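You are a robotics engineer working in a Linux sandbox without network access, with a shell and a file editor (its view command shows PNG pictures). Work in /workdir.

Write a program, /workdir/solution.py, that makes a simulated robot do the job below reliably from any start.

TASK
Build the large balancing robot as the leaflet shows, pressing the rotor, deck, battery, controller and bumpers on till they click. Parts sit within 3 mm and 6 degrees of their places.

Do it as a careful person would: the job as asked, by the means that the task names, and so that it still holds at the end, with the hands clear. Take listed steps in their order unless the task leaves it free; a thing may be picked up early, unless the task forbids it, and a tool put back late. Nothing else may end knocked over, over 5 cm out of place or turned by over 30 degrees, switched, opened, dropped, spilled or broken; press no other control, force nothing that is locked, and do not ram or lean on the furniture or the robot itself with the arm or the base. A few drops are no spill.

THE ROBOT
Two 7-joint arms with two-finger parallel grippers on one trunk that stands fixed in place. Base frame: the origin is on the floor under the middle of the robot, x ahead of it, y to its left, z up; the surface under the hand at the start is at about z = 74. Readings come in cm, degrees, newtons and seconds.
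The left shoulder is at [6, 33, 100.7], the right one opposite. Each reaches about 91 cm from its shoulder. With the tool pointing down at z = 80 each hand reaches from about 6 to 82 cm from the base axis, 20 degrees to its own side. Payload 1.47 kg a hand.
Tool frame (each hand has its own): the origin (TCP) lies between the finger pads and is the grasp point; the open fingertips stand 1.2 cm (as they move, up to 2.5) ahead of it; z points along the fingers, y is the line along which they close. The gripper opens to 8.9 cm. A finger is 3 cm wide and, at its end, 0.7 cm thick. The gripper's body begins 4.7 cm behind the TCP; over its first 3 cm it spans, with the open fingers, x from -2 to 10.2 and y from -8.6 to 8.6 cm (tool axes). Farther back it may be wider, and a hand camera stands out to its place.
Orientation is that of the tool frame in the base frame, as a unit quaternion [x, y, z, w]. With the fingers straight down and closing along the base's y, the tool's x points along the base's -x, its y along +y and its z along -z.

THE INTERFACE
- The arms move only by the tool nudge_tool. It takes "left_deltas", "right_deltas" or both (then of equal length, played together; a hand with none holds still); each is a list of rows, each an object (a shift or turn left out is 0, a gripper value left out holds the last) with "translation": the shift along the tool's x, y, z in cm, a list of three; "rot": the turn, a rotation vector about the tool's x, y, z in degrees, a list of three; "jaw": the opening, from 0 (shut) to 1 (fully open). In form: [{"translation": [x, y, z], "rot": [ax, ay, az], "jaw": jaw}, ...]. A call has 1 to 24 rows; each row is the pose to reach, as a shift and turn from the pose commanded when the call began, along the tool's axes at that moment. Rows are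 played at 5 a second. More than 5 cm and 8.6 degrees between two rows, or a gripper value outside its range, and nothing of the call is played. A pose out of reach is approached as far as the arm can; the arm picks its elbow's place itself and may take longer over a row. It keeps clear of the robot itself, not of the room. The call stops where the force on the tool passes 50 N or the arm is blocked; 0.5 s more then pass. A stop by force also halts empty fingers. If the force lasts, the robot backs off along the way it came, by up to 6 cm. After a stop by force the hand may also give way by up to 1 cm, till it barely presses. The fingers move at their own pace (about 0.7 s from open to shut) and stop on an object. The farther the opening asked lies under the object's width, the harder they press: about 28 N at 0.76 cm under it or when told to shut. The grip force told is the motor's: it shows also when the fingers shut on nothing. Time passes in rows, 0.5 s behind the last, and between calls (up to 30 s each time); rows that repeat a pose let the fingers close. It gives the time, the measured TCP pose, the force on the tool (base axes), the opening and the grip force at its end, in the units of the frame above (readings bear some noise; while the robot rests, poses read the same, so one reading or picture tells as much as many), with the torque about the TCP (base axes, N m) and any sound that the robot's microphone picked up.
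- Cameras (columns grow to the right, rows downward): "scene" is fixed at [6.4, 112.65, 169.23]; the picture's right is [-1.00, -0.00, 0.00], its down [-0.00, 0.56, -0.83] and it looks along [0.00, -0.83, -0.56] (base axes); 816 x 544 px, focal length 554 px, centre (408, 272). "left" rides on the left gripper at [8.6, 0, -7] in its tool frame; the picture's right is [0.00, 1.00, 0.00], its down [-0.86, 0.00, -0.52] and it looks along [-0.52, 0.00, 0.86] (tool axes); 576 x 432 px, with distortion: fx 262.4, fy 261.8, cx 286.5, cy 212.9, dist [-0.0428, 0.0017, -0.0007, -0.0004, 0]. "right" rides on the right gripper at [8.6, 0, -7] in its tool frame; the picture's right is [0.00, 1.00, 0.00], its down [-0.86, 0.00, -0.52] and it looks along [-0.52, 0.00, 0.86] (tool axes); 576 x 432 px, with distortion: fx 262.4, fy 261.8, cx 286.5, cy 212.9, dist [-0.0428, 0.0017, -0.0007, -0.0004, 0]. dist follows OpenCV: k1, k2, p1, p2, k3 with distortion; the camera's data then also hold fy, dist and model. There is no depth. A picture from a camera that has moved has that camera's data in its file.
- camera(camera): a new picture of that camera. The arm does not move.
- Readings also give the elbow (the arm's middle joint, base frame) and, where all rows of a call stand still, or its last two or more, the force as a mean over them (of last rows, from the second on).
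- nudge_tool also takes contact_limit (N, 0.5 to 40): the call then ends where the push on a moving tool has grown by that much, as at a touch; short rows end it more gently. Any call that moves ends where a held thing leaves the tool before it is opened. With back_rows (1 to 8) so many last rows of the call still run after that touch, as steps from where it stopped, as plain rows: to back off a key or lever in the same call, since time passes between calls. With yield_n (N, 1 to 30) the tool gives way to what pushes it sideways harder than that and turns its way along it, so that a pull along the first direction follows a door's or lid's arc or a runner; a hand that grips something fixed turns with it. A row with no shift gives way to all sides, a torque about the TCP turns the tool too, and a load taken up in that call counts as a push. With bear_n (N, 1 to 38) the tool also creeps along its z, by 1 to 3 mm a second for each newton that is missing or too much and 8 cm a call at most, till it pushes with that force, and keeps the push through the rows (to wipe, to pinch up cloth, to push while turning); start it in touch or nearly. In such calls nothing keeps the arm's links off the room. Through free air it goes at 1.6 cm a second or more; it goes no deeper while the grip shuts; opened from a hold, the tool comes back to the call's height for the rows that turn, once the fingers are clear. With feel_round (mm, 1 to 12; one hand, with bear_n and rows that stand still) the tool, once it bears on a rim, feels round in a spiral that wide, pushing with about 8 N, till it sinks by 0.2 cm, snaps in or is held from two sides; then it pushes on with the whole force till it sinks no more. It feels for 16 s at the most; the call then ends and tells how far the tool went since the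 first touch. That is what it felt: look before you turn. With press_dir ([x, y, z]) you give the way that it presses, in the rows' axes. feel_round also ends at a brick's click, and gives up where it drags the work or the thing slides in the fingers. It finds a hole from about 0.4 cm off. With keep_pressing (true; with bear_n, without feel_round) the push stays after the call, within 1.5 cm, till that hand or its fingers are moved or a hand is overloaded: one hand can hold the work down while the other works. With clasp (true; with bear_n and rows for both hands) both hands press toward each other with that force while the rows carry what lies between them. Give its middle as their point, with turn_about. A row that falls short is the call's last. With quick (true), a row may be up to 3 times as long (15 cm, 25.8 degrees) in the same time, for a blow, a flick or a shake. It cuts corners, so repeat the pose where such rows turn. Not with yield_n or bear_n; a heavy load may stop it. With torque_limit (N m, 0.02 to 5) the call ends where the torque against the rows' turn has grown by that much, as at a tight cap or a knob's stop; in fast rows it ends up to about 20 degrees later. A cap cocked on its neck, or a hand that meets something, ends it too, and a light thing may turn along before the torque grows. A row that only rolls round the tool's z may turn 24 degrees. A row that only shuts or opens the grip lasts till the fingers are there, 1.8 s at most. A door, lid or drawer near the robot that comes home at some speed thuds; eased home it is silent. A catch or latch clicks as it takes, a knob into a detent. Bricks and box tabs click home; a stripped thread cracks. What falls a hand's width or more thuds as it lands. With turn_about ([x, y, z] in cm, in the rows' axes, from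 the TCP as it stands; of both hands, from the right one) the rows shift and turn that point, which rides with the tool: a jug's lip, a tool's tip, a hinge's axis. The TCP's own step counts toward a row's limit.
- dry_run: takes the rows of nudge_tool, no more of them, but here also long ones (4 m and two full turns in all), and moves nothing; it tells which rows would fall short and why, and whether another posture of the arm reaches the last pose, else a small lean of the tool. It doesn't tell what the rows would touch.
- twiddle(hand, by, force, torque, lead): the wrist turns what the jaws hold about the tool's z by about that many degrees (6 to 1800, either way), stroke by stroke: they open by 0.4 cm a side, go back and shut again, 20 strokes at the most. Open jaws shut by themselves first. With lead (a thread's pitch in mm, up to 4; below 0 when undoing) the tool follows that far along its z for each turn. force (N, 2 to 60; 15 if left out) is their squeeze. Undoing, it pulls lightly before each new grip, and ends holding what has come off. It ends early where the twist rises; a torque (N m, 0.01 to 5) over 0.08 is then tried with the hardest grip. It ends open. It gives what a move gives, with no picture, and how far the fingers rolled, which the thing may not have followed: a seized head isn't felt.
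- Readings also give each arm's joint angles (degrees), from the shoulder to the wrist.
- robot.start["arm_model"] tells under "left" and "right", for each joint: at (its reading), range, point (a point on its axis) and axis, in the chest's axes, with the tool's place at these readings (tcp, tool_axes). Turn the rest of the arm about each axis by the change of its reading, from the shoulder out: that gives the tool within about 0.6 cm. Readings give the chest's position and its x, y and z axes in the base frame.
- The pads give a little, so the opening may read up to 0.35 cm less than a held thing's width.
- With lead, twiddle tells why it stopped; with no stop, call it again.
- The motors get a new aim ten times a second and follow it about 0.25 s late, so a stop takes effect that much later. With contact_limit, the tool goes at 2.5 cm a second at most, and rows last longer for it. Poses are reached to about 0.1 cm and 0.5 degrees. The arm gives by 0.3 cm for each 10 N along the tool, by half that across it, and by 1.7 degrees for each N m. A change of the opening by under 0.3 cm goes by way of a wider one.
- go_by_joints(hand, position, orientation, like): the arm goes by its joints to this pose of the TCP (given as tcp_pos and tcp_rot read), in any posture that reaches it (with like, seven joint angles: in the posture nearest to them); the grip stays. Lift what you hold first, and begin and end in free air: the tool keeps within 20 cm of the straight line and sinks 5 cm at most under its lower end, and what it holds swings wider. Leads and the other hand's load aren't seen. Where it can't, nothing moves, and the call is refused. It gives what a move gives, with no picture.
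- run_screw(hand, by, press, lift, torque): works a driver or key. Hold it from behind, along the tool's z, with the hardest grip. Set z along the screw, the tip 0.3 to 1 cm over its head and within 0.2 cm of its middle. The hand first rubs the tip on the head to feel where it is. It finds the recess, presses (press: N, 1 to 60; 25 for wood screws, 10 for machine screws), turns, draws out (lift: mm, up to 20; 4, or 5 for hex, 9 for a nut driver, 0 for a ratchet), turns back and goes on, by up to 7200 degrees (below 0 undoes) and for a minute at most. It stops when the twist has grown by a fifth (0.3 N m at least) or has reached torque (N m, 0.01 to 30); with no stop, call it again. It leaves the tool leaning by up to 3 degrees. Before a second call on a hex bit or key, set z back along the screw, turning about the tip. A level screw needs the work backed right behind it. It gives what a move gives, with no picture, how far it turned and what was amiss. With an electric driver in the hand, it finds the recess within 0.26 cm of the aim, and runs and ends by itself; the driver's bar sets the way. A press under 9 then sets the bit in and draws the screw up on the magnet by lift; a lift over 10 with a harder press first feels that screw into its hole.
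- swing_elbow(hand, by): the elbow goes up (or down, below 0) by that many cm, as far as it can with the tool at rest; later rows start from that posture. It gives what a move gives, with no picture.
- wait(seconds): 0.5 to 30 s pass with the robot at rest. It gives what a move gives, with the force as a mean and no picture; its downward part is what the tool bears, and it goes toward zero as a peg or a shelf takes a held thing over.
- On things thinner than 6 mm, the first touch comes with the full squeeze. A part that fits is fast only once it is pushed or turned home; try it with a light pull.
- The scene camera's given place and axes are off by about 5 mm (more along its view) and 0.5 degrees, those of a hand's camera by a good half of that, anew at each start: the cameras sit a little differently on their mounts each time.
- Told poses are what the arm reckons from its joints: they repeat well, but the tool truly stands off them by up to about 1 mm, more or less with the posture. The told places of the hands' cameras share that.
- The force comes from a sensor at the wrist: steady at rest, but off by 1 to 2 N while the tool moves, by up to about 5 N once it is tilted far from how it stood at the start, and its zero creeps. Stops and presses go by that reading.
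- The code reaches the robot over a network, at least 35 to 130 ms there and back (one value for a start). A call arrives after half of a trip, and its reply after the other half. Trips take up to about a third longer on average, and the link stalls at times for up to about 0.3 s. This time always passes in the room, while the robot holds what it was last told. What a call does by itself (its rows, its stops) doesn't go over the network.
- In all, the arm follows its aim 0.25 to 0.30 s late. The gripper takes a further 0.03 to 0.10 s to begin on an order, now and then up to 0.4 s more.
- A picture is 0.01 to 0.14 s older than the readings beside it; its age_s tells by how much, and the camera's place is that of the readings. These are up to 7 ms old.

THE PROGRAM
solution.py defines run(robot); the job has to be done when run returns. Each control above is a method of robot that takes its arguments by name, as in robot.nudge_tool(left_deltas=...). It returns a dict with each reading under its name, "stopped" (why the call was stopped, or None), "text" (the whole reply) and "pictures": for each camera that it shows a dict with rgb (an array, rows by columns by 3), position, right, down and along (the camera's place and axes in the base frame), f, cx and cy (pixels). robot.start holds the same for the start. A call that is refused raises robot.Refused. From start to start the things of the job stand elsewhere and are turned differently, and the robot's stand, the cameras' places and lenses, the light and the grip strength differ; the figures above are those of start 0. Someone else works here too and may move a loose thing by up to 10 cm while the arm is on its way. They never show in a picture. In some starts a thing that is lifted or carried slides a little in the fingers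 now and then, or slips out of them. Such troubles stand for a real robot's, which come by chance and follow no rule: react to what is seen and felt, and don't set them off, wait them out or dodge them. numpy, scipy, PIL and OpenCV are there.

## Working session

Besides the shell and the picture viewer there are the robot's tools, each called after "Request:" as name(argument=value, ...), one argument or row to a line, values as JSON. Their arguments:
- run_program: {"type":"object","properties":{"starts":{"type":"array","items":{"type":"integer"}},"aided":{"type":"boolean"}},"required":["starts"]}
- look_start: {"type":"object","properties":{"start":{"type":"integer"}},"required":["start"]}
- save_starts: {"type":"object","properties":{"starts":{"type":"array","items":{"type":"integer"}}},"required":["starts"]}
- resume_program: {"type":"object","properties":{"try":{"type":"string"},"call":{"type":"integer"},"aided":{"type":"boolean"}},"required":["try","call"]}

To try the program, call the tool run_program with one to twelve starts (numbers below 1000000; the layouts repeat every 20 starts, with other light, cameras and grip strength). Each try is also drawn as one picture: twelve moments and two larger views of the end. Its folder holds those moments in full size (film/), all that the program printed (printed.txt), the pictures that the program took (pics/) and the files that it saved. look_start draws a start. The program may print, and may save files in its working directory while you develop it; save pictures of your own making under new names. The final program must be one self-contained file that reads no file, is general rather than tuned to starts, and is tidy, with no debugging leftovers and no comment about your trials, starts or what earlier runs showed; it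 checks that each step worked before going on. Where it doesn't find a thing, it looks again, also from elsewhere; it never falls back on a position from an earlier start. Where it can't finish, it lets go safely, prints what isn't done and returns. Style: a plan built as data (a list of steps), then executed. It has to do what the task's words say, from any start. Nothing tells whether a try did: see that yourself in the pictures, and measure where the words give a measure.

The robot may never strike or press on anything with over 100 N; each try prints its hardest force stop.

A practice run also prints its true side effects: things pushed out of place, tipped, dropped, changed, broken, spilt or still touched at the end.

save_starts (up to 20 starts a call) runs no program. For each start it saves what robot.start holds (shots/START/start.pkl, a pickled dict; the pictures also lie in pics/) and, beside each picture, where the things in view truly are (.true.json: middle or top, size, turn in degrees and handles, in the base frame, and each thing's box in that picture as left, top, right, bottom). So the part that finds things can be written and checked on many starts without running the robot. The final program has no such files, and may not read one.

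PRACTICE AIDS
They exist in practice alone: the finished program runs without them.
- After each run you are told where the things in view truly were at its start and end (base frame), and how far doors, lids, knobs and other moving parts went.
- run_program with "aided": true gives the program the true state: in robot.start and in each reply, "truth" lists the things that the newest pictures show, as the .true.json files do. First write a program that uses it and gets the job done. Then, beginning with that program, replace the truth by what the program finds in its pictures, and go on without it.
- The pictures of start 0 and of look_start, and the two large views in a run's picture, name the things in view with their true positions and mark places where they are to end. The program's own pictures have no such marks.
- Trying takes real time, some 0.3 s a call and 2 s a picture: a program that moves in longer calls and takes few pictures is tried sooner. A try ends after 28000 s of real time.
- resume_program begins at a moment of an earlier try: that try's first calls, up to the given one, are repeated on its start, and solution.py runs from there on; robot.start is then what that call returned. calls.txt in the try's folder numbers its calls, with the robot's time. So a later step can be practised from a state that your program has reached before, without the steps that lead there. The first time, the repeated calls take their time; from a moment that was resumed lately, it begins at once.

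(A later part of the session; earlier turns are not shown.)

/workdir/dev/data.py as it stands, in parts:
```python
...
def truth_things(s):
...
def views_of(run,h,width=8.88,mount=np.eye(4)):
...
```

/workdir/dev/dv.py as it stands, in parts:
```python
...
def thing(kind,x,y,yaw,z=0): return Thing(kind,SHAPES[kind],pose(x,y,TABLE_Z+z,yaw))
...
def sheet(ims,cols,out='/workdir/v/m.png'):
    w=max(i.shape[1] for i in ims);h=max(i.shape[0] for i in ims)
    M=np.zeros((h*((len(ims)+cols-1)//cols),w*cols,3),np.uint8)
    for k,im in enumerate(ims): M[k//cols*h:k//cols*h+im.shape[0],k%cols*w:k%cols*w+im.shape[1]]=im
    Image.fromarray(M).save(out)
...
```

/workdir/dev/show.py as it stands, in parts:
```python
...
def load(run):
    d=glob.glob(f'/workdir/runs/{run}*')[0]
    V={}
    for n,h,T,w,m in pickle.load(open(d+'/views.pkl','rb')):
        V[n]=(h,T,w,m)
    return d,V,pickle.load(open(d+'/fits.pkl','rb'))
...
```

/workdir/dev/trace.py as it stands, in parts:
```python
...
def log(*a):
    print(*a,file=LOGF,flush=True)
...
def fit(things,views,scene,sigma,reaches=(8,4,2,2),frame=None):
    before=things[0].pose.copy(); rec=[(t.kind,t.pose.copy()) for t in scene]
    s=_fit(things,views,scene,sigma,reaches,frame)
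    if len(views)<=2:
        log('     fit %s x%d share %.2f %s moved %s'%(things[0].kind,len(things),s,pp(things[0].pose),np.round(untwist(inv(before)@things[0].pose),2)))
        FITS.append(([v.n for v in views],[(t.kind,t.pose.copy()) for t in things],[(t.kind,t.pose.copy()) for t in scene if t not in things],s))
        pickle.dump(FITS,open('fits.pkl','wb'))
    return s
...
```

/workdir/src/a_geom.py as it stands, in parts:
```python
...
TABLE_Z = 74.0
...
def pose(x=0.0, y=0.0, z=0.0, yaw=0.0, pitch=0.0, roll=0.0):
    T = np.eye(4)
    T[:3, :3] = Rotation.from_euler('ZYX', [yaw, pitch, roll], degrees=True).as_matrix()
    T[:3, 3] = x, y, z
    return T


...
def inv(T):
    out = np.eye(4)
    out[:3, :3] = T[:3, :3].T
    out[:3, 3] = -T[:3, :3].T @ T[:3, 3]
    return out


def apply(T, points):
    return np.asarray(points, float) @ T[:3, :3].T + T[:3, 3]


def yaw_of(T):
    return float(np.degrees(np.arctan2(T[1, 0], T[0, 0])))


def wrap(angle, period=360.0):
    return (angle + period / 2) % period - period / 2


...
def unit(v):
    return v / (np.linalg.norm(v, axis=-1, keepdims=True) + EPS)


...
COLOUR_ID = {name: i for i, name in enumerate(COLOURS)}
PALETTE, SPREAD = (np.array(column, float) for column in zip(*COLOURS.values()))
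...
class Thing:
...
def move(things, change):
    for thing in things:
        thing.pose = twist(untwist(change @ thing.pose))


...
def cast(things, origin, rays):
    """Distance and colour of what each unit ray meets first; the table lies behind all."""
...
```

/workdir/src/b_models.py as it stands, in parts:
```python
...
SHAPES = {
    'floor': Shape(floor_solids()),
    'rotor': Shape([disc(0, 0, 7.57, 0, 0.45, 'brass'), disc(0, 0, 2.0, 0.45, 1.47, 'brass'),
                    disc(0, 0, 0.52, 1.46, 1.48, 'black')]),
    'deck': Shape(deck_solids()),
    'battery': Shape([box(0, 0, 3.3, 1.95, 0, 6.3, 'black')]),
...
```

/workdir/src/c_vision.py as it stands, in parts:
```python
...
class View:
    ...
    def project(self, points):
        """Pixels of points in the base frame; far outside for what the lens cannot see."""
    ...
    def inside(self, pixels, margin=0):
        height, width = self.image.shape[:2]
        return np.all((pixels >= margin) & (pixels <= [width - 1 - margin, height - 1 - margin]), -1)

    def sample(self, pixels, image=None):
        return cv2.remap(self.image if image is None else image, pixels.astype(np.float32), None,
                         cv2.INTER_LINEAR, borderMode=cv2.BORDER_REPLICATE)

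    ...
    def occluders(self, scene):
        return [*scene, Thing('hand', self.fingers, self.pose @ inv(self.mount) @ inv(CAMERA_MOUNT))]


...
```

View /workdir/v/m.png

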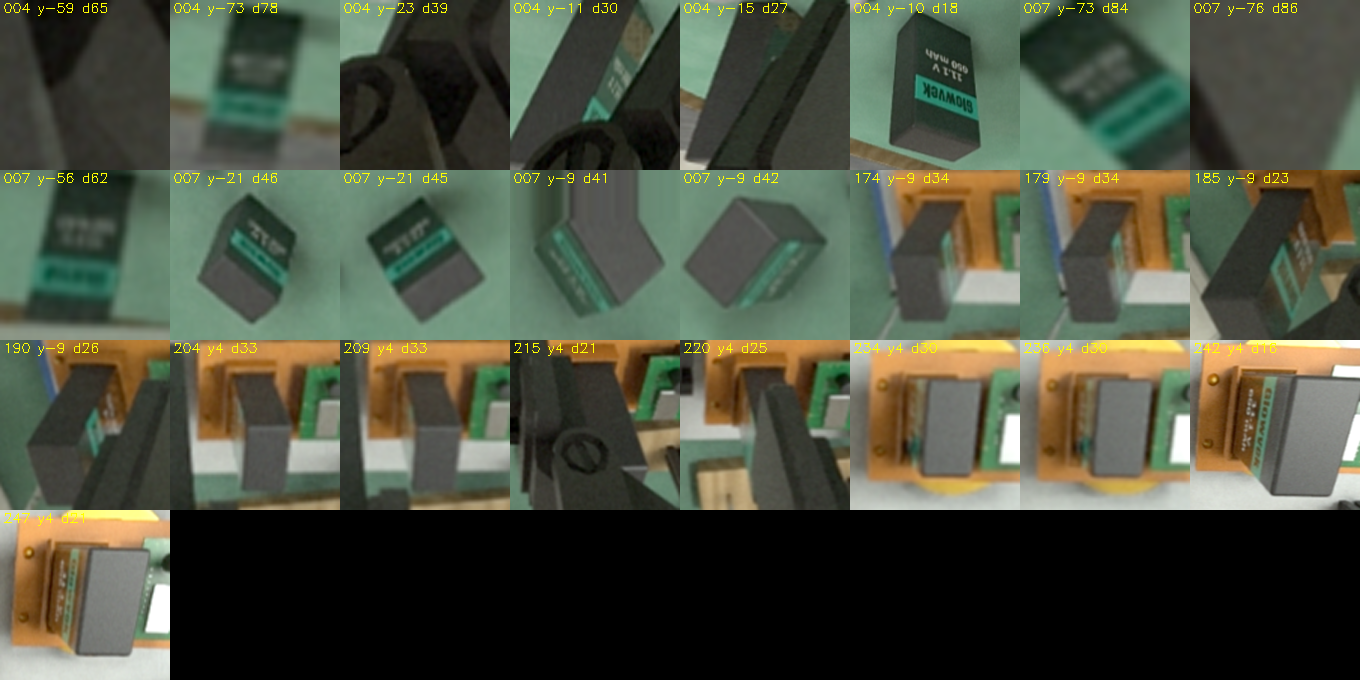

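```bash
cd /workdir/dev && python - <<'EOF'
from dv import *
fs=sorted(glob.glob('/workdir/runs/003_start0/pics/*_left.png'))[1:]
ims=[]
for f in fs:
    im=cv2.resize(np.array(Image.open(f).convert('RGB')),None,fx=0.5,fy=0.5,interpolation=cv2.INTER_AREA); cv2.putText(im,f[-12:-9],(3,12),0,0.45,(255,255,0)); ims.append(im)
sheet(ims,4)
EOF
```

```text
(no output)
```

View /workdir/v/m.png

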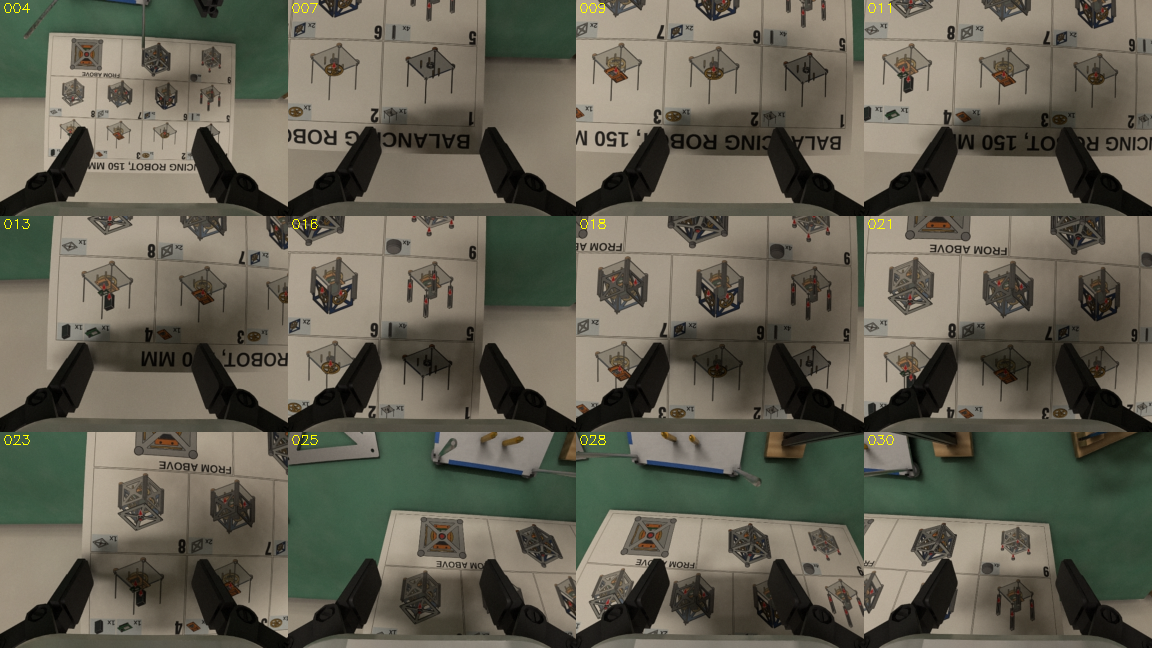

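```bash
cd /workdir/dev && python - <<'EOF'
from dv import *
ims=[]
for n,(x0,y0,x1,y1) in (('013',(110,70,320,260)),('011',(0,70,210,260))):
    im=np.array(Image.open(f'/workdir/runs/003_start0/pics/{n}_left.png').convert('RGB'))[y0:y1,x0:x1][::-1,::-1]
    ims.append(cv2.resize(np.clip(im*1.6,0,255).astype(np.uint8),None,fx=3,fy=3,interpolation=cv2.INTER_CUBIC))
sheet(ims,2)
EOF
```

```text
(no output)
```

View /workdir/v/m.png

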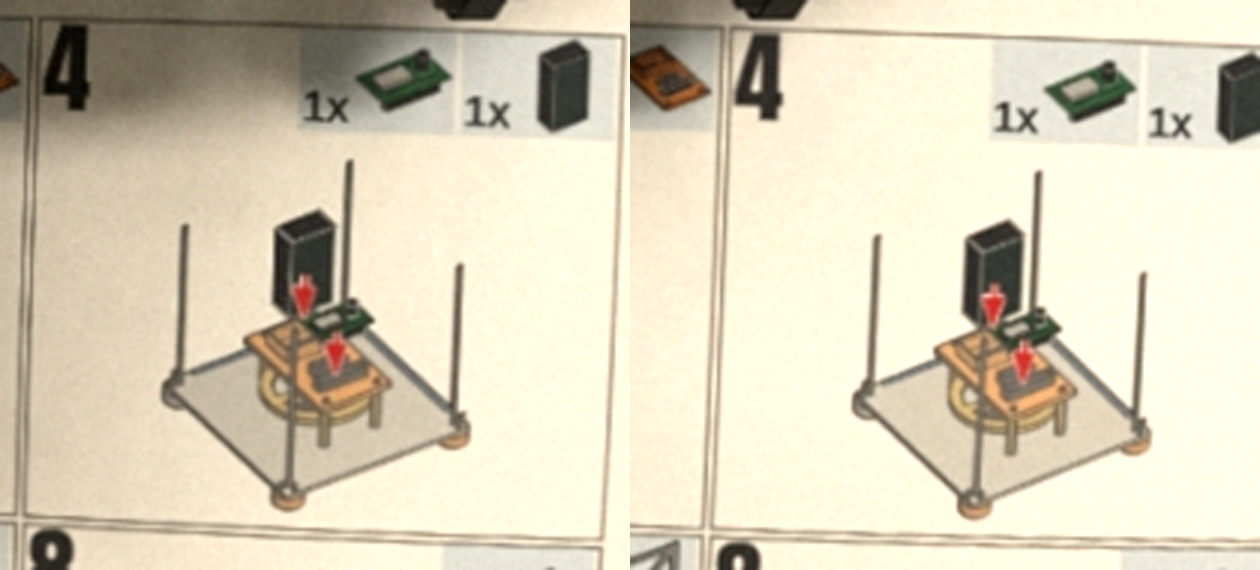

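```bash
cd /workdir
cat > src/d_find.py <<'EOF'


# ---------------------------------------------------------------- finding things on the table

CELL = 0.35
GRID = np.stack(np.meshgrid(np.arange(14, 92, CELL), np.arange(-66, 76, CELL), indexing='ij'), -1)
ON_TABLE = (1.0, 1.0, 0.01, 0.02, 0.02, 8.0)


def tones(rgb):
    """Log brightness, redness and blueness."""
    r, g, b = np.moveaxis(np.log(np.maximum(rgb, 0) + 12), -1, 0)
    return np.stack([(r + g + b) / 3, r - g, b - g], -1)


def likeness(rgb, colour):
    """How much each pixel looks like a colour of the palette, from 0 to 1."""
    return np.exp(-0.5 * np.sum(((tones(rgb) - tones(PALETTE[colour])) / SPREAD[colour]) ** 2, -1))


def ground(thing):
    """The place on the table under a thing."""
    return pose(*thing.pose[:2, 3], TABLE_Z)


def covered(points, margin=0.0):
    """The cells of the grid that lie within the convex hull of these points, or near it."""
    cells = np.round((points[:, :2] - GRID[0, 0]) / CELL).astype(np.int32)[:, ::-1]
    outside = np.ones(GRID.shape[:2], np.uint8)
    cv2.fillConvexPoly(outside, cv2.convexHull(np.ascontiguousarray(cells)), 0)
    return cv2.distanceTransform(outside, cv2.DIST_L2, 3) * CELL <= margin


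def sketch(things):
    """The things seen from above with a ring of table round them: spots by (colour, height)."""
    centre = ground(things[0])[:3, 3]
    corners = np.concatenate([apply(thing.pose, thing.shape.corners) for thing in things]) - centre
    xs, ys = (np.arange(corners[:, k].min() - 1.5, corners[:, k].max() + 1.5, CELL / 2) for k in (0, 1))
    spots = np.stack(np.meshgrid(xs, ys, indexing='ij'), -1)
    rays = unit(np.c_[spots.reshape(-1, 2), np.full(spots.size // 2, -1e4)])
    depth, colour = (a.reshape(spots.shape[:2]) for a in cast(things, centre + [0, 0, 1e4], rays))
    height = np.where(np.isfinite(depth), 1e4 + depth * rays[:, 2].reshape(depth.shape), 0).round()
    apart = cv2.distanceTransform((colour == COLOUR_ID['table']).astype(np.uint8), cv2.DIST_L2, 3) * CELL / 2
    usable = ((apart == 0) & (height <= 15)) | ((apart > 0.4) & (apart < 1.4))
    layers = {}
    for c in set(np.unique(colour[usable])) - {COLOUR_ID['unsure']}:
        chosen = usable & (colour == c)
        if chosen.sum() > 0.2 * np.sqrt(colour.size):
            for z in np.unique(height[chosen]):
                layers[c, z] = spots[chosen & (height == z)], 1 / chosen.sum()
    return layers


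class Survey:
    """Several views laid over one another on level planes above the table."""

    def __init__(self, views):
        self.views = views
        self.maps, self.planes = {}, {}
        self.open = []
        for view in views:
            height, width = view.image.shape[:2]
            pixels = np.stack(np.meshgrid(np.arange(2, width, 4), np.arange(2, height, 4)), -1)
            depth = cast(view.occluders([]), view.pose[:3, 3], view.rays(pixels))[0]
            free = cv2.erode(np.isinf(depth).reshape(pixels.shape[:2]).astype(np.float32), np.ones((3, 3)))
            self.open.append(cv2.resize(free, (width, height)))

    def plane(self, height):
        if height not in self.planes:
            grid = np.dstack([GRID, np.full(GRID.shape[:2], TABLE_Z + height)])
            self.planes[height] = []
            for view, free in zip(self.views, self.open):
                pixels = view.project(grid.reshape(-1, 3)).reshape(GRID.shape)
                nearness = (40 / np.linalg.norm(grid - view.pose[:3, 3], axis=-1)) ** 4
                weight = view.sample(pixels, free) * view.inside(pixels) * nearness
                self.planes[height].append((view.sample(pixels), weight.astype(np.float32)))
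        return self.planes[height]

    def map(self, colour, height):
        if (colour, height) not in self.maps:
            plane = self.plane(height)
            total = sum(likeness(rgb, colour) * weight for rgb, weight in plane)
            self.maps[colour, height] = np.float32(total / (sum(weight for _, weight in plane) + 0.01))
        return self.maps[colour, height]

    def table(self):
        """The cells of the grid that lie on the table."""
        green = cv2.erode(np.uint8(self.map(COLOUR_ID['table'], 0) > 0.4), np.ones((5, 5)))
        _, labels, stats, _ = cv2.connectedComponentsWithStats(green)
        large = 1 + np.flatnonzero(stats[1:, cv2.CC_STAT_AREA] * CELL ** 2 > 100)
        return covered(GRID[np.isin(labels, large)], 0.7)

    def matches(self, things, turns, allowed, count):
        """The best places for the things by their colours, as (score, change of pose)."""
        layers = sketch(things)
        radius = max(np.linalg.norm(spots, axis=1).max() for spots, _ in layers.values())
        half = int(radius / CELL) + 1
        colours = {colour for colour, _ in layers}
        best, best_yaw = np.zeros((2, *GRID.shape[:2]))
        for yaw in np.arange(-turns / 2, turns / 2, min(15, 45 / radius)):
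            shares = dict.fromkeys(colours, 0)
            for (colour, height), (spots, weight) in layers.items():
                kernel = np.zeros((2 * half + 1,) * 2, np.float32)
                cells = np.round(spots @ pose(yaw=yaw)[:2, :2].T / CELL).astype(int) + half
                np.add.at(kernel, tuple(cells.T), weight)
                shares[colour] += cv2.filter2D(self.map(colour, height), -1, kernel,
                                               borderType=cv2.BORDER_CONSTANT)
            score = np.prod([np.maximum(share, 0) + 0.01 for share in shares.values()], 0) ** (1 / len(colours))
            best_yaw[score > best] = yaw
            best = np.maximum(best, score)
        peaks = np.argwhere((best == cv2.dilate(best, np.ones((7, 7)))) & (best > 0.1) & allowed)
        peaks = peaks[np.argsort(-best[tuple(peaks.T)])[:count]]
        return [(best[i, j], pose(*GRID[i, j], TABLE_Z, best_yaw[i, j]) @ inv(ground(things[0])))
                for i, j in peaks]
EOF
cd dev && cat > t4.py <<'EOF'
from data import *
def kit(kind):
    K={'post rack':[('post',pose(0,y,1.4)) for y in (-6.9,-2.3,2.3,6.9)],
       'face rack':[(k,pose(0,y,1.2)) for k,y in (('plain face',-8.4),('plain face',-2.8),('drive face',2.8),('drive face',8.4))]}
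    B=pose(0,0,TABLE_Z,-90)
    return [Thing(k,SHAPES[k],B@T) for k,T in [(kind,np.eye(4))]+K.get(kind,[])]
TURN={'rotor':15,'bumper':15,'top':90,'battery':180,'post rack':180,'leaflet':60}
for s in map(int,sys.argv[1:]):
    run=f'007_start{s}'
    V=views_of(run,'left')[:4]+views_of(run,'right')[:4]
    t0=time.time(); S=Survey(V); tr=truth_things(s); out=[]; free=S.table(); scene=[]
    for kind in ('floor','face rack','post rack','leaflet','top','deck','rotor','battery','controller','bumper'):
        t1=time.time()
        C=S.matches(kit(kind),TURN.get(kind,360),free,6 if kind=='bumper' else 3); T=[t for t in tr if t.kind==kind]
        txt=kind+':'; res=[]; t2=time.time()
        for sc,P in C:
            G=kit(kind); move(G,P); sh=fit(G,V,scene+G,ON_TABLE,(4,2,2)); P=G[0].pose; res.append((sc*sh,G))
            if T:
                t=min(T,key=lambda t:np.linalg.norm(t.pose[:2,3]-P[:2,3])); d=np.linalg.norm(t.pose[:2,3]-P[:2,3]); a=wrap(yaw_of(P)-yaw_of(t.pose),TURN.get(kind,360))
            txt+=' %.2f/%.2f'%(sc,sh)+('[%.1f,%.0f]'%(d,a) if T and d<1.5 else '@%.0f,%.0f,%.0f'%(P[0,3],P[1,3],yaw_of(P)))
        G=max(res,key=lambda r:r[0])[1]; scene+=G; free&=~covered(apply(G[0].pose,G[0].shape.corners),0.7)
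        out.append(txt+' (%.0f+%.0fs)'%(t2-t1,time.time()-t2))
    print(s,'%.0fs'%(time.time()-t0),' | '.join(out))
EOF
python t4.py 0 1 13
```

```text
0 32s floor: 0.55/0.51[0.2,0] 0.21/0.10@54,14,-101 0.19/0.21@52,-17,2 (3+1s) | face rack: 0.34/0.40[0.1,0] 0.27/0.22@42,34,-64 0.22/0.15@53,37,-65 (9+3s) | post rack: 0.51/0.49[0.4,0] 0.46/0.39@55,18,-89 0.44/0.34@46,18,-90 (1+2s) | leaflet: 0.51/0.49@68,12,-94 0.49/0.02@75,-32,-90 0.49/0.32@68,2,-94 (5+0s) | top: 0.64/0.69[0.1,-0] 0.13/0.16@58,-14,-134 0.13/0.15@59,-20,-43 (1+1s) | deck: 0.40/0.63[0.2,0] 0.28/0.21@29,-20,6 0.24/0.25@27,-22,94 (2+0s) | rotor: 0.60/0.67[0.2,-2] 0.22/0.01@56,47,-89 0.21/0.04@57,44,-89 (0+0s) | battery: 0.66/0.09@76,-52,179 0.64/0.08@52,-54,-6 0.64/0.04@57,-53,-9 (0+0s) | controller: 0.31/0.43[0.0,-1] 0.30/0.10@67,-30,148 0.28/0.11@48,-41,76 (1+0s) | bumper: 0.81/0.62[0.3,-2] 0.80/0.56[0.1,-5] 0.79/0.53@47,-41,-102 0.78/0.57@40,-17,-104 0.55/0.04@89,-23,-98 0.52/0.00@82,-22,-97 (0+0s)
1 33s floor: 0.62/0.75[0.1,-0] 0.17/0.04@64,28,177 0.17/0.09@54,22,69 (3+1s) | face rack: 0.36/0.53[0.2,0] 0.29/0.23@52,51,-56 0.25/0.08@60,60,170 (11+2s) | post rack: 0.55/0.76[0.1,-0] 0.48/0.60@50,38,-88 0.43/0.59@40,38,-89 (1+3s) | leaflet: 0.49/0.68@78,15,-91 0.47/0.40@78,18,-91 0.47/0.39@78,22,-91 (6+0s) | top: 0.48/0.68[0.1,-0] 0.14/0.10@65,-0,-50 0.13/0.10@64,3,-72 (1+1s) | deck: 0.37/0.46[0.1,3] 0.27/0.21@56,-25,26 0.21/0.24@60,-32,27 (2+0s) | rotor: 0.60/0.72[0.1,-1] 0.22/0.00@65,69,-98 0.18/0.00@59,67,-98 (0+0s) | battery: 0.58/0.04@35,-18,-90 0.58/0.49[0.2,2] 0.54/0.03@35,17,-87 (0+0s) | controller: 0.38/0.48[0.4,0] 0.30/0.12@74,-10,-136 0.29/0.16@75,-17,-153 (1+0s) | bumper: 0.79/0.40@45,-28,-104 0.74/0.48[0.2,2] 0.74/0.54[0.2,-1] 0.71/0.51@76,-17,-96 0.42/0.00@40,-11,-98 0.35/0.00@56,66,-98 (0+0s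)
13 33s floor: 0.51/0.51[0.1,-0] 0.18/0.07@44,11,108 0.18/0.10@45,11,93 (3+1s) | face rack: 0.29/0.30[0.4,-1] 0.22/0.19@29,29,-88 0.22/0.10@29,32,-88 (10+3s) | post rack: 0.39/0.41[0.4,-2] 0.38/0.28@42,15,-98 0.38/0.08@64,-59,-91 (1+2s) | leaflet: 0.52/0.59@64,-8,-81 0.51/0.40@63,-1,-81 0.50/0.01@70,46,-92 (6+0s) | top: 0.53/0.87[0.0,1] 0.15/0.12@88,-28,-134 0.14/0.06@82,59,-91 (1+1s) | deck: 0.38/0.69[0.1,0] 0.27/0.25@32,-32,-75 0.27/0.22@30,-30,16 (2+1s) | rotor: 0.43/0.54[0.2,-3] 0.18/0.09@43,-59,-88 0.18/0.10@40,-59,-89 (0+0s) | battery: 0.76/0.03@58,-58,180 0.74/0.01@55,-57,180 0.74/0.00@65,-58,179 (0+0s) | controller: 0.33/0.13@26,-45,41 0.31/0.18@38,-43,36 0.30/0.42[0.2,12] (1+0s) | bumper: 0.78/0.64[0.2,-5] 0.76/0.59[0.1,0] 0.73/0.51@26,-45,-98 0.64/0.54@20,-33,-96 0.60/0.00@80,22,-97 0.52/0.19@89,-40,-98 (0+0s)
```

```bash
cd /workdir/dev && cat > t6.py <<'EOF'
from data import *
ims=[]
for s in (0,1,3,6,9,13):
    run=f'007_start{s}'
    V=views_of(run,'left')[:4]+views_of(run,'right')[:4]
    S=Survey(V); pl=S.plane(0); im=np.clip(sum(a*w[...,None] for a,w in pl)/(sum(w for a,w in pl)[...,None]+1e-3),0,255).astype(np.uint8)
    g=S.map(0,0)>0.4; im[g]=im[g]*0.5+[0,0,120]
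    cs,_=cv2.findContours(S.table().astype(np.uint8),0,1); cv2.drawContours(im,cs,-1,(255,0,0),1)
    ims.append(im[::-1,::-1])
sheet(ims,3)
EOF
python t6.py
```

```text
(no output)
```

View /workdir/v/m.png

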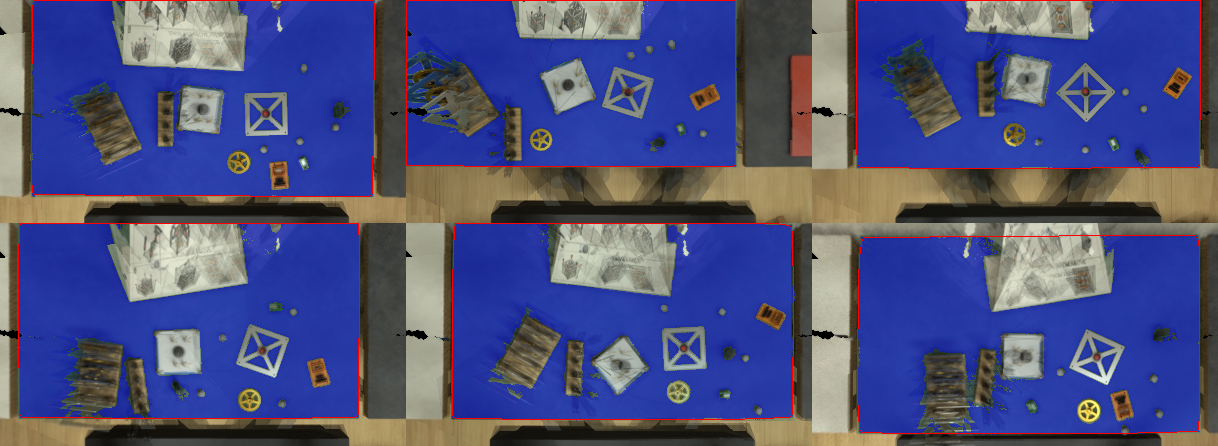

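```bash
cd /workdir && python - <<'EOF'
import json
seen=set()
for c in ('scene','left','right'):
    for t in json.load(open(f'shots/0/pics/000_{c}.true.json'))['things']:
        if t['name'] in seen: continue
        seen.add(t['name']); t.pop('box',None); print(t)
EOF
grep -n "PLACED\|>>\|=====" runs/013_start0/trace.txt | cut -c1-120
```

```text
{'name': 'cube floor plate', 'centre': [53.2, 5.8, 81.5], 'size': [15.2, 15.2, 15.0], 'yaw': -97.0, 'tilt': 0, 'foot_top_z': [74.0, 89.0]}
{'name': 'slotted post', 'centre': [43.0, 18.3, 81.4], 'size': [1.6, 1.6, 12.1], 'yaw': -90.0, 'tilt': 0, 'foot_top_z': [75.4, 87.5]}
{'name': 'plain face', 'centre': [39.2, 33.2, 81.2], 'size': [12.1, 0.3, 12.1], 'yaw': -65.0, 'tilt': 0, 'foot_top_z': [75.2, 87.3]}
{'name': 'blue drive face', 'centre': [48.6, 37.6, 81.2], 'size': [12.1, 1.7, 12.1], 'yaw': -65.0, 'tilt': 1, 'foot_top_z': [75.2, 87.3]}
{'name': 'cube top plate', 'centre': [51.8, -17.3, 74.9], 'size': [14.6, 14.6, 1.9], 'yaw': -178.0, 'tilt': 0, 'foot_top_z': [74.0, 75.9]}
{'name': 'brass rotor', 'centre': [35.2, -8.0, 74.7], 'size': [7.5, 7.6, 1.5], 'yaw': 114.0, 'tilt': 0, 'foot_top_z': [74.0, 75.5]}
{'name': 'orange deck', 'centre': [30.6, -22.0, 74.8], 'size': [5.6, 9.1, 1.6], 'yaw': -85.0, 'tilt': 0, 'foot_top_z': [74.0, 75.6]}
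{'name': 'black battery', 'centre': [52.5, -41.7, 77.2], 'size': [3.4, 2.0, 6.4], 'yaw': -174.0, 'tilt': 0, 'foot_top_z': [74.0, 80.4]}
{'name': 'green controller', 'centre': [34.7, -30.5, 75.0], 'size': [4.2, 2.6, 2.1], 'yaw': -156.0, 'tilt': 0, 'foot_top_z': [74.0, 76.1]}
{'name': 'round bumper', 'centre': [42.4, -29.0, 74.7], 'size': [2.2, 2.2, 1.4], 'yaw': 125.0, 'tilt': 0, 'foot_top_z': [74.0, 75.4]}
21:===== rotor real 45
54:   >> entry above seat 0.28 push 2.9
56:   >> touch above seat 0.17 push 2.0
64:PLACED rotor (0.03 0.07 3.04 | 14.99 -1.05 1.38) plan (-0.00 0.00 2.68 | 15.00 0.00 0.00)
65:===== deck real 104
100:   >> entry above seat 0.76 push 0.8
103:   >> press 10 above seat 0.71 push 1.0
105:   >> press 16 above seat 0.08 push 0.7
112:PLACED deck (-0.02 -0.02 4.88 | 0.17 -0.10 0.10) plan (0.00 0.08 4.80 | 0.00 0.00 0.00)
113:===== battery real 167
145:   >> entry above seat 0.77 push 1.4
148:   >> press 10 above seat 0.20 push 1.7
155:PLACED battery (-0.10 2.01 5.50 | -0.20 -0.53 -0.21) plan (0.00 2.02 5.20 | 0.00 0.00 0.00)
156:===== controller real 219
189:   >> entry above seat 0.81 push 0.3
192:   >> feel above seat 0.35 push 0.6
194:   >> touch above seat 0.35 push 0.5
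202:PLACED controller (-0.02 -1.97 5.48 | -0.01 -0.08 0.13) plan (-0.00 -1.90 5.20 | 0.00 0.00 0.00)
203:===== post real 274
241:   >> entry above seat 12.22 push 0.0
244:   >> slide above seat 1.01 push 0.3
246:   >> touch above seat 0.02 push 0.4
249:   >> press 8 above seat 0.01 push 0.9
256:PLACED post (-6.53 -6.48 1.69 | 0.06 -0.20 -0.37) plan (-6.50 -6.50 1.66 | 0.00 0.00 0.00)
257:===== post real 343
291:   >> entry above seat 12.22 push -0.2
294:   >> slide above seat 0.98 push -0.2
296:   >> touch above seat -0.13 push 0.5
299:   >> press 8 above seat -0.13 push 0.7
306:PLACED post (6.48 -6.52 1.51 | 0.05 -0.11 0.10) plan (6.50 -6.50 1.66 | 0.00 0.00 0.00)
307:===== post real 413
341:   >> entry above seat 12.19 push -0.3
344:   >> slide above seat 0.99 push 0.1
346:   >> touch above seat -0.10 push 0.9
349:   >> press 8 above seat -0.10 push 1.0
356:PLACED post (6.49 6.52 1.55 | -89.92 -0.09 0.19) plan (6.50 6.50 1.66 | -90.00 0.00 0.00)
357:===== post real 482
388:   >> entry above seat 12.13 push 0.4
391:   >> slide above seat 1.07 push 1.1
393:   >> touch above seat -0.08 push 1.4
396:   >> press 8 above seat -0.08 push 1.4
403:PLACED post (-6.48 6.55 1.52 | 0.46 -0.02 -0.34) plan (-6.50 6.50 1.66 | 0.00 0.00 0.00)
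404:===== drive face real 557
440:   >> entry above seat 10.84 push -0.3
442:   >> slide above seat 1.02 push 0.0
444:   >> touch above seat -0.09 push 0.5
447:   >> press 8 above seat -0.13 push 0.3
454:PLACED drive face (-0.01 6.48 1.35 | 0.19 0.30 0.08) plan (0.00 6.50 1.66 | 0.00 0.00 0.00)
455:===== drive face real 633
488:   >> entry above seat 11.99 push 0.8
491:   >> feel above seat 4.00 push 0.1
493:   >> slide above seat 0.97 push 0.0
495:   >> touch above seat -0.01 push 0.2
498:   >> press 8 above seat -0.01 push 0.7
505:PLACED drive face (6.48 -0.09 1.25 | -90.04 0.85 0.03) plan (6.50 0.00 1.66 | -90.00 0.00 0.00)
506:===== plain face real 723
541:   >> entry above seat 12.26 push 1.7
544:   >> feel above seat 11.42 push 10.5
546:   >> slide above seat 11.31 push 0.4
549:   >> press 8 above seat 11.24 push 1.6
556:PLACED plain face (-0.00 -6.49 1.72 | 0.80 -0.00 -0.82) plan (0.00 -6.50 1.66 | 0.00 0.00 0.00)
557:===== plain face real 829
587:   >> entry above seat 12.01 push 0.7
590:   >> feel above seat 11.02 push 7.3
592:   >> slide above seat 10.86 push -0.9
595:   >> press 8 above seat 10.73 push 0.8
602:PLACED plain face (-6.45 -0.01 1.98 | 92.91 -0.37 -3.05) plan (-6.50 0.00 1.66 | 90.00 0.00 0.00)
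603:===== top real 958
637:   >> entry above seat 0.41 push 1.8
640:   >> press 8 above seat 0.41 push 2.0
647:PLACED top (-0.06 0.02 14.10 | -0.26 -0.99 -1.05) plan (0.00 0.00 13.76 | 0.00 0.00 0.00)
648:===== bumper real 1037
683:   >> entry above seat 0.02 push 0.4
686:   >> press 10 above seat 0.01 push 0.6
688:   >> press 16 above seat 0.01 push 1.0
690:   >> press 24 above seat -0.24 push 0.8
692:   >> press 34 above seat -0.26 push 3.7
699:PLACED bumper (-6.50 -6.53 14.01 | 45.00 0.07 0.15) plan (-6.50 -6.50 14.06 | 45.00 0.00 0.00)
700:===== bumper real 1188
734:   >> entry above seat 0.41 push 0.6
737:   >> press 10 above seat 0.41 push 0.9
739:   >> press 16 above seat 0.41 push 1.5
741:   >> press 24 above seat 0.43 push 0.8
743:   >> press 34 above seat 0.43 push 1.4
750:PLACED bumper (6.43 -6.27 12.85 | 90.00 0.42 -0.05) plan (6.50 -6.50 14.06 | 90.00 0.00 0.00)
751:===== bumper real 1294
782:   >> entry above seat 0.34 push 0.9
785:   >> press 10 above seat -0.07 push 1.9
787:   >> press 16 above seat -0.07 push 2.0
789:   >> press 24 above seat -0.08 push 2.5
791:   >> press 34 above seat -0.19 push 28.3
798:PLACED bumper (6.52 6.48 14.03 | 75.00 -0.00 -0.06) plan (6.50 6.50 14.06 | 75.00 0.00 0.00)
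799:===== bumper real 1442
```

```bash
cd /workdir && sed -n '203,256p' runs/013_start0/trace.txt | cut -c1-210; sed -n '506,545p' runs/013_start0/trace.txt | grep -v "n=1 " | cut -c1-190
```

```text
===== post real 274
choose post 1.55 left rel yaw -90
  #127 r t=184.6 n=3 w=None  -> 51.31 5.90 95.03 err [ 0.05 -0.07 -0.03 -0.   -0.   -0.11] F [ 0.2  0.1 -0.2] w 7.16 g 0
  #128 r t=187.6 joints -> [32.08, -51.99, 106.08] [-35.1, -30.6, -0.7, 129.8, -0.4, 80.8, 0.6] F [0.1, 0.0, -0.1] w 7.16
  #129 l t=190.3 joints -> [52.2, 18.37, 93.01] [11.6, 4.9, 6.1, 117.4, -0.7, 57.6, 18.2] F [0.4, 0.1, 0.0] w 6.97
  #130 l t=191.9 n=1 w=None  -> 52.18 18.23 92.49 err [-0.02  0.07  0.01  0.11  0.11 -0.23] F [ 0.2  0.  -0.2] w 6.97 g 0
  #131 l t=193.6 n=3 w=8.9  -> 52.18 18.23 92.48 err [-0.    0.    0.01 -0.    0.    0.57] F [0.1 0.1 0. ] w 8.88 g 0
  #132 l look [0.01 0.01 0.09] [ 0.15 -0.06  0.12]
     fit post x1 share 0.98 (52.20 18.25 75.38 | -90.02 0.05 -0.06) moved [ 0.05 -0.   -0.02 -0.06  0.05 -0.02]
  #133 l t=195.0 n=3 w=3.2  -> 52.26 18.25 91.00 err [ 0.05 -0.01 -0.02  0.11 -0.34 -0.36] F [ 0.1  0.1 -0.1] w 3.16 g 0
  #134 l t=197.9 n=7 w=None {'contact_limit': 4} -> 52.22 18.21 87.24 err [ 0.01  0.03 -0.06 -0.46  0.23  0.33] F [ 0.1  0.1 -0.1] w 3.16 g 0
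  #135 l t=199.6 n=3 w=0  -> 52.21 18.23 87.24 err [-0.01 -0.02 -0.    0.11 -0.    0.  ] F [0.3 0.9 0.1] w 1.59 g 28
  #136 l look [ 0.09  0.05 -0.  ] [ 0.14 -0.07  0.1 ]
     fit post x1 share 0.00 (52.21 18.24 75.38 | -90.01 0.13 -0.02) moved [0. 0. 0. 0. 0. 0.]
prior (-0.06 -0.06 11.86 | 89.67 -0.39 179.71) hold (-0.06 -0.06 11.86 | 89.67 -0.39 179.71)
  #137 l t=201.7 n=6 w=None {'contact_limit': 15} -> 52.18 18.25 90.17 err [-0.03 -0.02  0.07 -0.11  0.   -0.  ] F [ 0.   0.1 -0.7] w 1.59 g 28
  #138 l t=203.1 n=4 w=None  -> 52.27 18.17 102.30 err [ 0.09  0.08 -0.    0.    0.    0.  ] F [ 0.1  0.  -0.8] w 1.59 g 28
  #139 l t=204.9 joints -> [47.48, 12.93, 102.23] [21.0, -3.7, 4.6, 112.1, 0.5, 71.1, 18.0] F [0.0, -0.1, -0.7] w 1.59
  #140 l t=205.9 n=1 w=None  -> 47.37 12.84 101.97 err [-0.05  0.02 -0.05 -0.04  0.19  0.1 ] F [ 0.  -0.1 -0.4] w 1.59 g 28
  #141 l look [0.13 0.02 0.17] [ 0.14 -0.06  0.06]
     fit post x1 share 0.95 (47.40 12.78 90.08 | -97.26 -0.04 0.10) moved [ 0.06 -0.   -0.03 -0.11 -0.13 -0.08]
hold (-0.07 -0.00 11.89 | 89.75 -0.25 179.60)
     fit floor x5 share 0.90 (53.09 5.67 73.92 | -96.49 0.08 0.11) moved [-0.06 -0.   -0.08  0.11  0.08  0.42]
off [ 0.075  0.044  0.602 -0.015 -0.126 -0.763]
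  #142 l t=208.0 n=1 w=None  -> 47.30 12.82 101.31 err [-0.02  0.08  0.06 -0.02 -0.14 -0.27] F [ 0.1  0.1 -0.6] w 1.59 g 28
  #143 l t=208.8 n=1 w=None  -> 47.41 12.98 101.43 err [ 0.07 -0.09 -0.06 -0.02 -0.14  0.19] F [ 0.1  0.  -0.9] w 1.59 g 28
  #144 l t=209.7 n=1 w=None  -> 47.30 12.83 101.41 err [-0.02  0.07 -0.04 -0.02 -0.14 -0.15] F [ 0.2  0.2 -0.8] w 1.59 g 28
  #145 l t=210.5 n=1 w=None  -> 47.29 12.93 101.37 err [-0.04 -0.03 -0.   -0.02 -0.14 -0.27] F [ 0.4  0.  -0.5] w 1.59 g 28
  #146 l look [0.06 0.07 0.08] [ 0.15 -0.03  0.12]
     fit post x1 share 0.95 (47.31 12.87 89.48 | -96.26 -0.05 0.03) moved [ 0.06 -0.   -0.03 -0.11 -0.16 -0.2 ]
hold (-0.06 0.00 11.89 | 89.87 -0.22 179.60)
     fit floor x5 share 0.90 (53.08 5.65 73.89 | -96.46 0.11 0.16) moved [ 0.02 -0.01 -0.11  0.16  0.11  0.04]
off [-0.034 -0.039  0.036 -0.129 -0.151  0.202]
  #147 l t=211.8 n=1 w=None  -> 47.29 12.81 101.30 err [ 0.    0.05  0.03 -0.12  0.44  0.26] F [ 0.3  0.  -0.8] w 1.59 g 28
  #148 l t=212.6 n=1 w=None  -> 47.31 12.83 101.28 err [ 0.02  0.03  0.05  0.42 -0.16  0.26] F [ 0.1  0.  -0.7] w 1.59 g 28
  #149 l t=213.4 n=1 w=None  -> 47.32 12.94 101.37 err [ 0.02 -0.08 -0.04 -0.15 -0.13 -0.2 ] F [-0.2  0.3 -0.6] w 1.59 g 28
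  #150 l t=214.3 n=1 w=None  -> 47.31 12.83 101.36 err [ 0.02  0.03 -0.03 -0.15 -0.13 -0.2 ] F [ 0.   0.  -0.4] w 1.59 g 28
  #151 l t=218.7 n=19 w=None {'contact_limit': 4} -> 47.32 12.86 99.65 err [ 0.01 -0.03 -0.02  0.23 -0.01  0.  ] F [ 0.1  1.4 -0.4] w 1.59 g 28
   >> entry above seat 12.22 push 0.0
  #152 l t=223.8 n=22 w=None {'contact_limit': 6} -> 47.37 12.86 89.09 err [ 0.05 -0.01  0.08 -0.11  0.01 -0.  ] F [0.4 2.3 0.2] w 1.59 g 28
  #153 l t=224.8 n=2 w=None {'contact_limit': 6} -> 47.34 12.86 88.44 err [ 0.02 -0.   -0.01 -0.11  0.01 -0.  ] F [ 1.   0.6 -0.1] w 1.59 g 28
   >> slide above seat 1.01 push 0.3
  #154 l t=228.3 n=18 w=None {'contact_limit': 4} -> 47.33 12.88 87.45 err [-0.01 -0.02 -0.62 -0.   -0.    0.11] F [0.3 0.8 0. ] w 1.59 g 28 CONTACT row 15
   >> touch above seat 0.02 push 0.4
  #155 l look [0.1  0.1  0.02] [ 0.15 -0.07  0.09]
  #156 l t=230.3 n=22 w=None {'contact_limit': 8} -> 47.35 12.88 87.44 err [ 0.03  0.01 -1.99  0.    0.    0.  ] F [0.1 0.9 0.5] w 1.59 g 28 CONTACT row 6 
   >> press 8 above seat 0.01 push 0.9
  #157 l t=231.7 n=3 w=2.4  -> 47.24 12.76 87.43 err [-0.1   0.13  0.01  0.14  0.45 -0.11] F [0.1 0.  0.1] w 2.43 g 0
  #158 l t=232.9 n=3 w=None  -> 47.28 12.79 92.43 err [ 0.04 -0.03  0.    0.01  0.11  0.11] F [ 0.   0.  -0.2] w 2.43 g 0
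  #159 l t=234.6 n=3 w=4.6  -> 47.28 12.79 92.43 err [ 0.    0.    0.   -0.01 -0.11 -0.  ] F [ 0.2 -0.1 -0.3] w 4.64 g 0
  #160 l look [0.02 0.1  0.01] [ 0.11 -0.07  0.09]
     fit floor x5 share 0.84 (53.07 5.63 73.91 | -96.40 0.28 0.18) moved [ 0.01 -0.   -0.09  0.18  0.28  0.06]
     fit post x1 share 0.98 (47.36 12.84 75.61 | -96.34 0.08 -0.19) moved [-0.03  0.02  0.03 -0.37 -0.2   0.06]
PLACED post (-6.53 -6.48 1.69 | 0.06 -0.20 -0.37) plan (-6.50 -6.50 1.66 | 0.00 0.00 0.00)
===== plain face real 723
choose plain face 0.84 left rel yaw 180
  #309 l t=469.8 joints -> [39.17, 33.18, 93.03] [29.7, -28.1, -28.0, 146.8, -15.1, 59.2, -52.6] F [0.2, 0.1, 0.4] w 3.27
  #311 l t=472.2 n=3 w=8.9  -> 39.19 33.18 92.25 err [ 0.07  0.07 -0.   -0.32 -0.07 -0.1 ] F [0.  0.  0.2] w 8.88 g 0
  #312 l look [ 0.09 -0.04  0.14] [ 0.14 -0.07  0.09]
     fit plain face x1 share 0.92 (39.16 33.10 75.17 | -65.52 -0.08 0.06) moved [ 0.08 -0.08 -0.03  0.06 -0.08 -0.52]
  #313 l t=473.7 n=3 w=1.9  -> 39.13 33.19 90.71 err [-0.08 -0.03 -0.    0.09  0.35 -0.02] F [ 0.  -0.1  0.1] w 1.97 g 0
  #314 l t=476.2 n=6 w=None {'contact_limit': 4} -> 39.20 33.07 87.91 err [ 0.06 -0.04  0.01 -0.25 -0.39 -0.02] F [-0.1  0.1  0.1] w 1.97 g 0
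  #315 l t=477.7 n=3 w=0  -> 39.20 33.07 87.91 err [0. 0. 0. 0. 0. 0.] F [0.  0.  0.1] w 0.27 g 25
  #316 l look [ 0.11 -0.06  0.05] [ 0.1  -0.08  0.11]
     fit plain face x1 share 0.91 (39.18 33.19 75.15 | -65.87 0.02 0.30) moved [-0.07  0.01 -0.03  0.13  0.05 -0.3 ]
prior (0.05 -0.06 12.74 | 0.02 0.47 -179.69) hold (-0.02 -0.07 12.76 | 0.32 0.42 -179.56)
  #317 l t=479.9 n=7 w=None {'contact_limit': 15} -> 39.18 33.07 90.96 err [-0.01  0.02 -0.05  0.    0.    0.  ] F [ 0.2  0.  -0.5] w 0.27 g 25
  #318 l t=481.4 n=4 w=None  -> 39.13 33.12 103.14 err [-0.07  0.02  0.1   0.03 -0.16 -0.  ] F [-0.2 -0.1 -0.7] w 0.27 g 25
  #319 l t=483.6 joints -> [46.65, 6.47, 103.26] [35.8, 1.7, -2.6, 104.0, -0.3, 74.9, -63.0] F [-0.2, 0.2, -0.7] w 0.27
  #321 l look [ 0.05 -0.07  0.1 ] [ 0.12 -0.11  0.12]
     fit plain face x1 share 0.86 (46.55 6.37 88.74 | -96.71 -0.16 -0.11) moved [-0.25 -0.1   0.01 -0.22  0.17  0.22]
hold (-0.20 0.04 12.73 | -0.20 0.30 -179.91)
     fit floor x11 share 0.79 (53.11 5.75 73.77 | -96.51 -0.01 0.07) moved [-0.12  0.   -0.23  0.07 -0.01  0.02]
off [ 0.123 -0.089  0.722 -0.175 -0.151 -0.199]
  #326 l look [ 0.01 -0.08  0.06] [ 0.08 -0.09  0.15]
     fit plain face x1 share 0.86 (46.69 6.54 87.96 | -96.28 0.24 -0.18) moved [-0.2  -0.1   0.01 -0.23  0.07  0.13]
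hold (-0.15 0.04 12.73 | -0.11 0.40 -179.92)
     fit floor x11 share 0.77 (53.15 5.73 73.78 | -96.51 -0.00 0.04) moved [ 0.01  0.04 -0.22  0.04 -0.   -0.  ]
off [-0.073 -0.002 -0.074 -0.223  0.236  0.234]
  #330 l t=495.9 n=18 w=None {'contact_limit': 4} -> 46.73 6.16 100.43 err [ 0.1   0.   -1.36 -0.09 -0.08  0.  ] F [-0.2  0.1  0.7] w 0.27 g 25 CONTACT row 8 
   >> entry above seat 12.26 push 1.7
  #331 l look [ 0.1  -0.11  0.11] [ 0.13 -0.07  0.11]
  #332 l t=513.2 n=3 w=None {'bear_n': 8, 'feel_round': 3} -> 46.84 6.13 99.59 err [ 0.02 -0.11  0.84  0.51  0.45 -3.73] F [-0.8  4.5  9.5] w 0.27 g 25 the left tool went since the first tou
   >> feel above seat 11.42 push 10.5
  #333 l t=514.5 n=22 w=None {'contact_limit': 6} -> 46.90 6.17 99.48 err [ 1.000e-02 -1.800e-01 -1.031e+01 -0.000e+00  0.000e+00  8.100e-01] F [ 0.   0.2 -0.6] w 0.27 g 25 CONTACT row 3 
```

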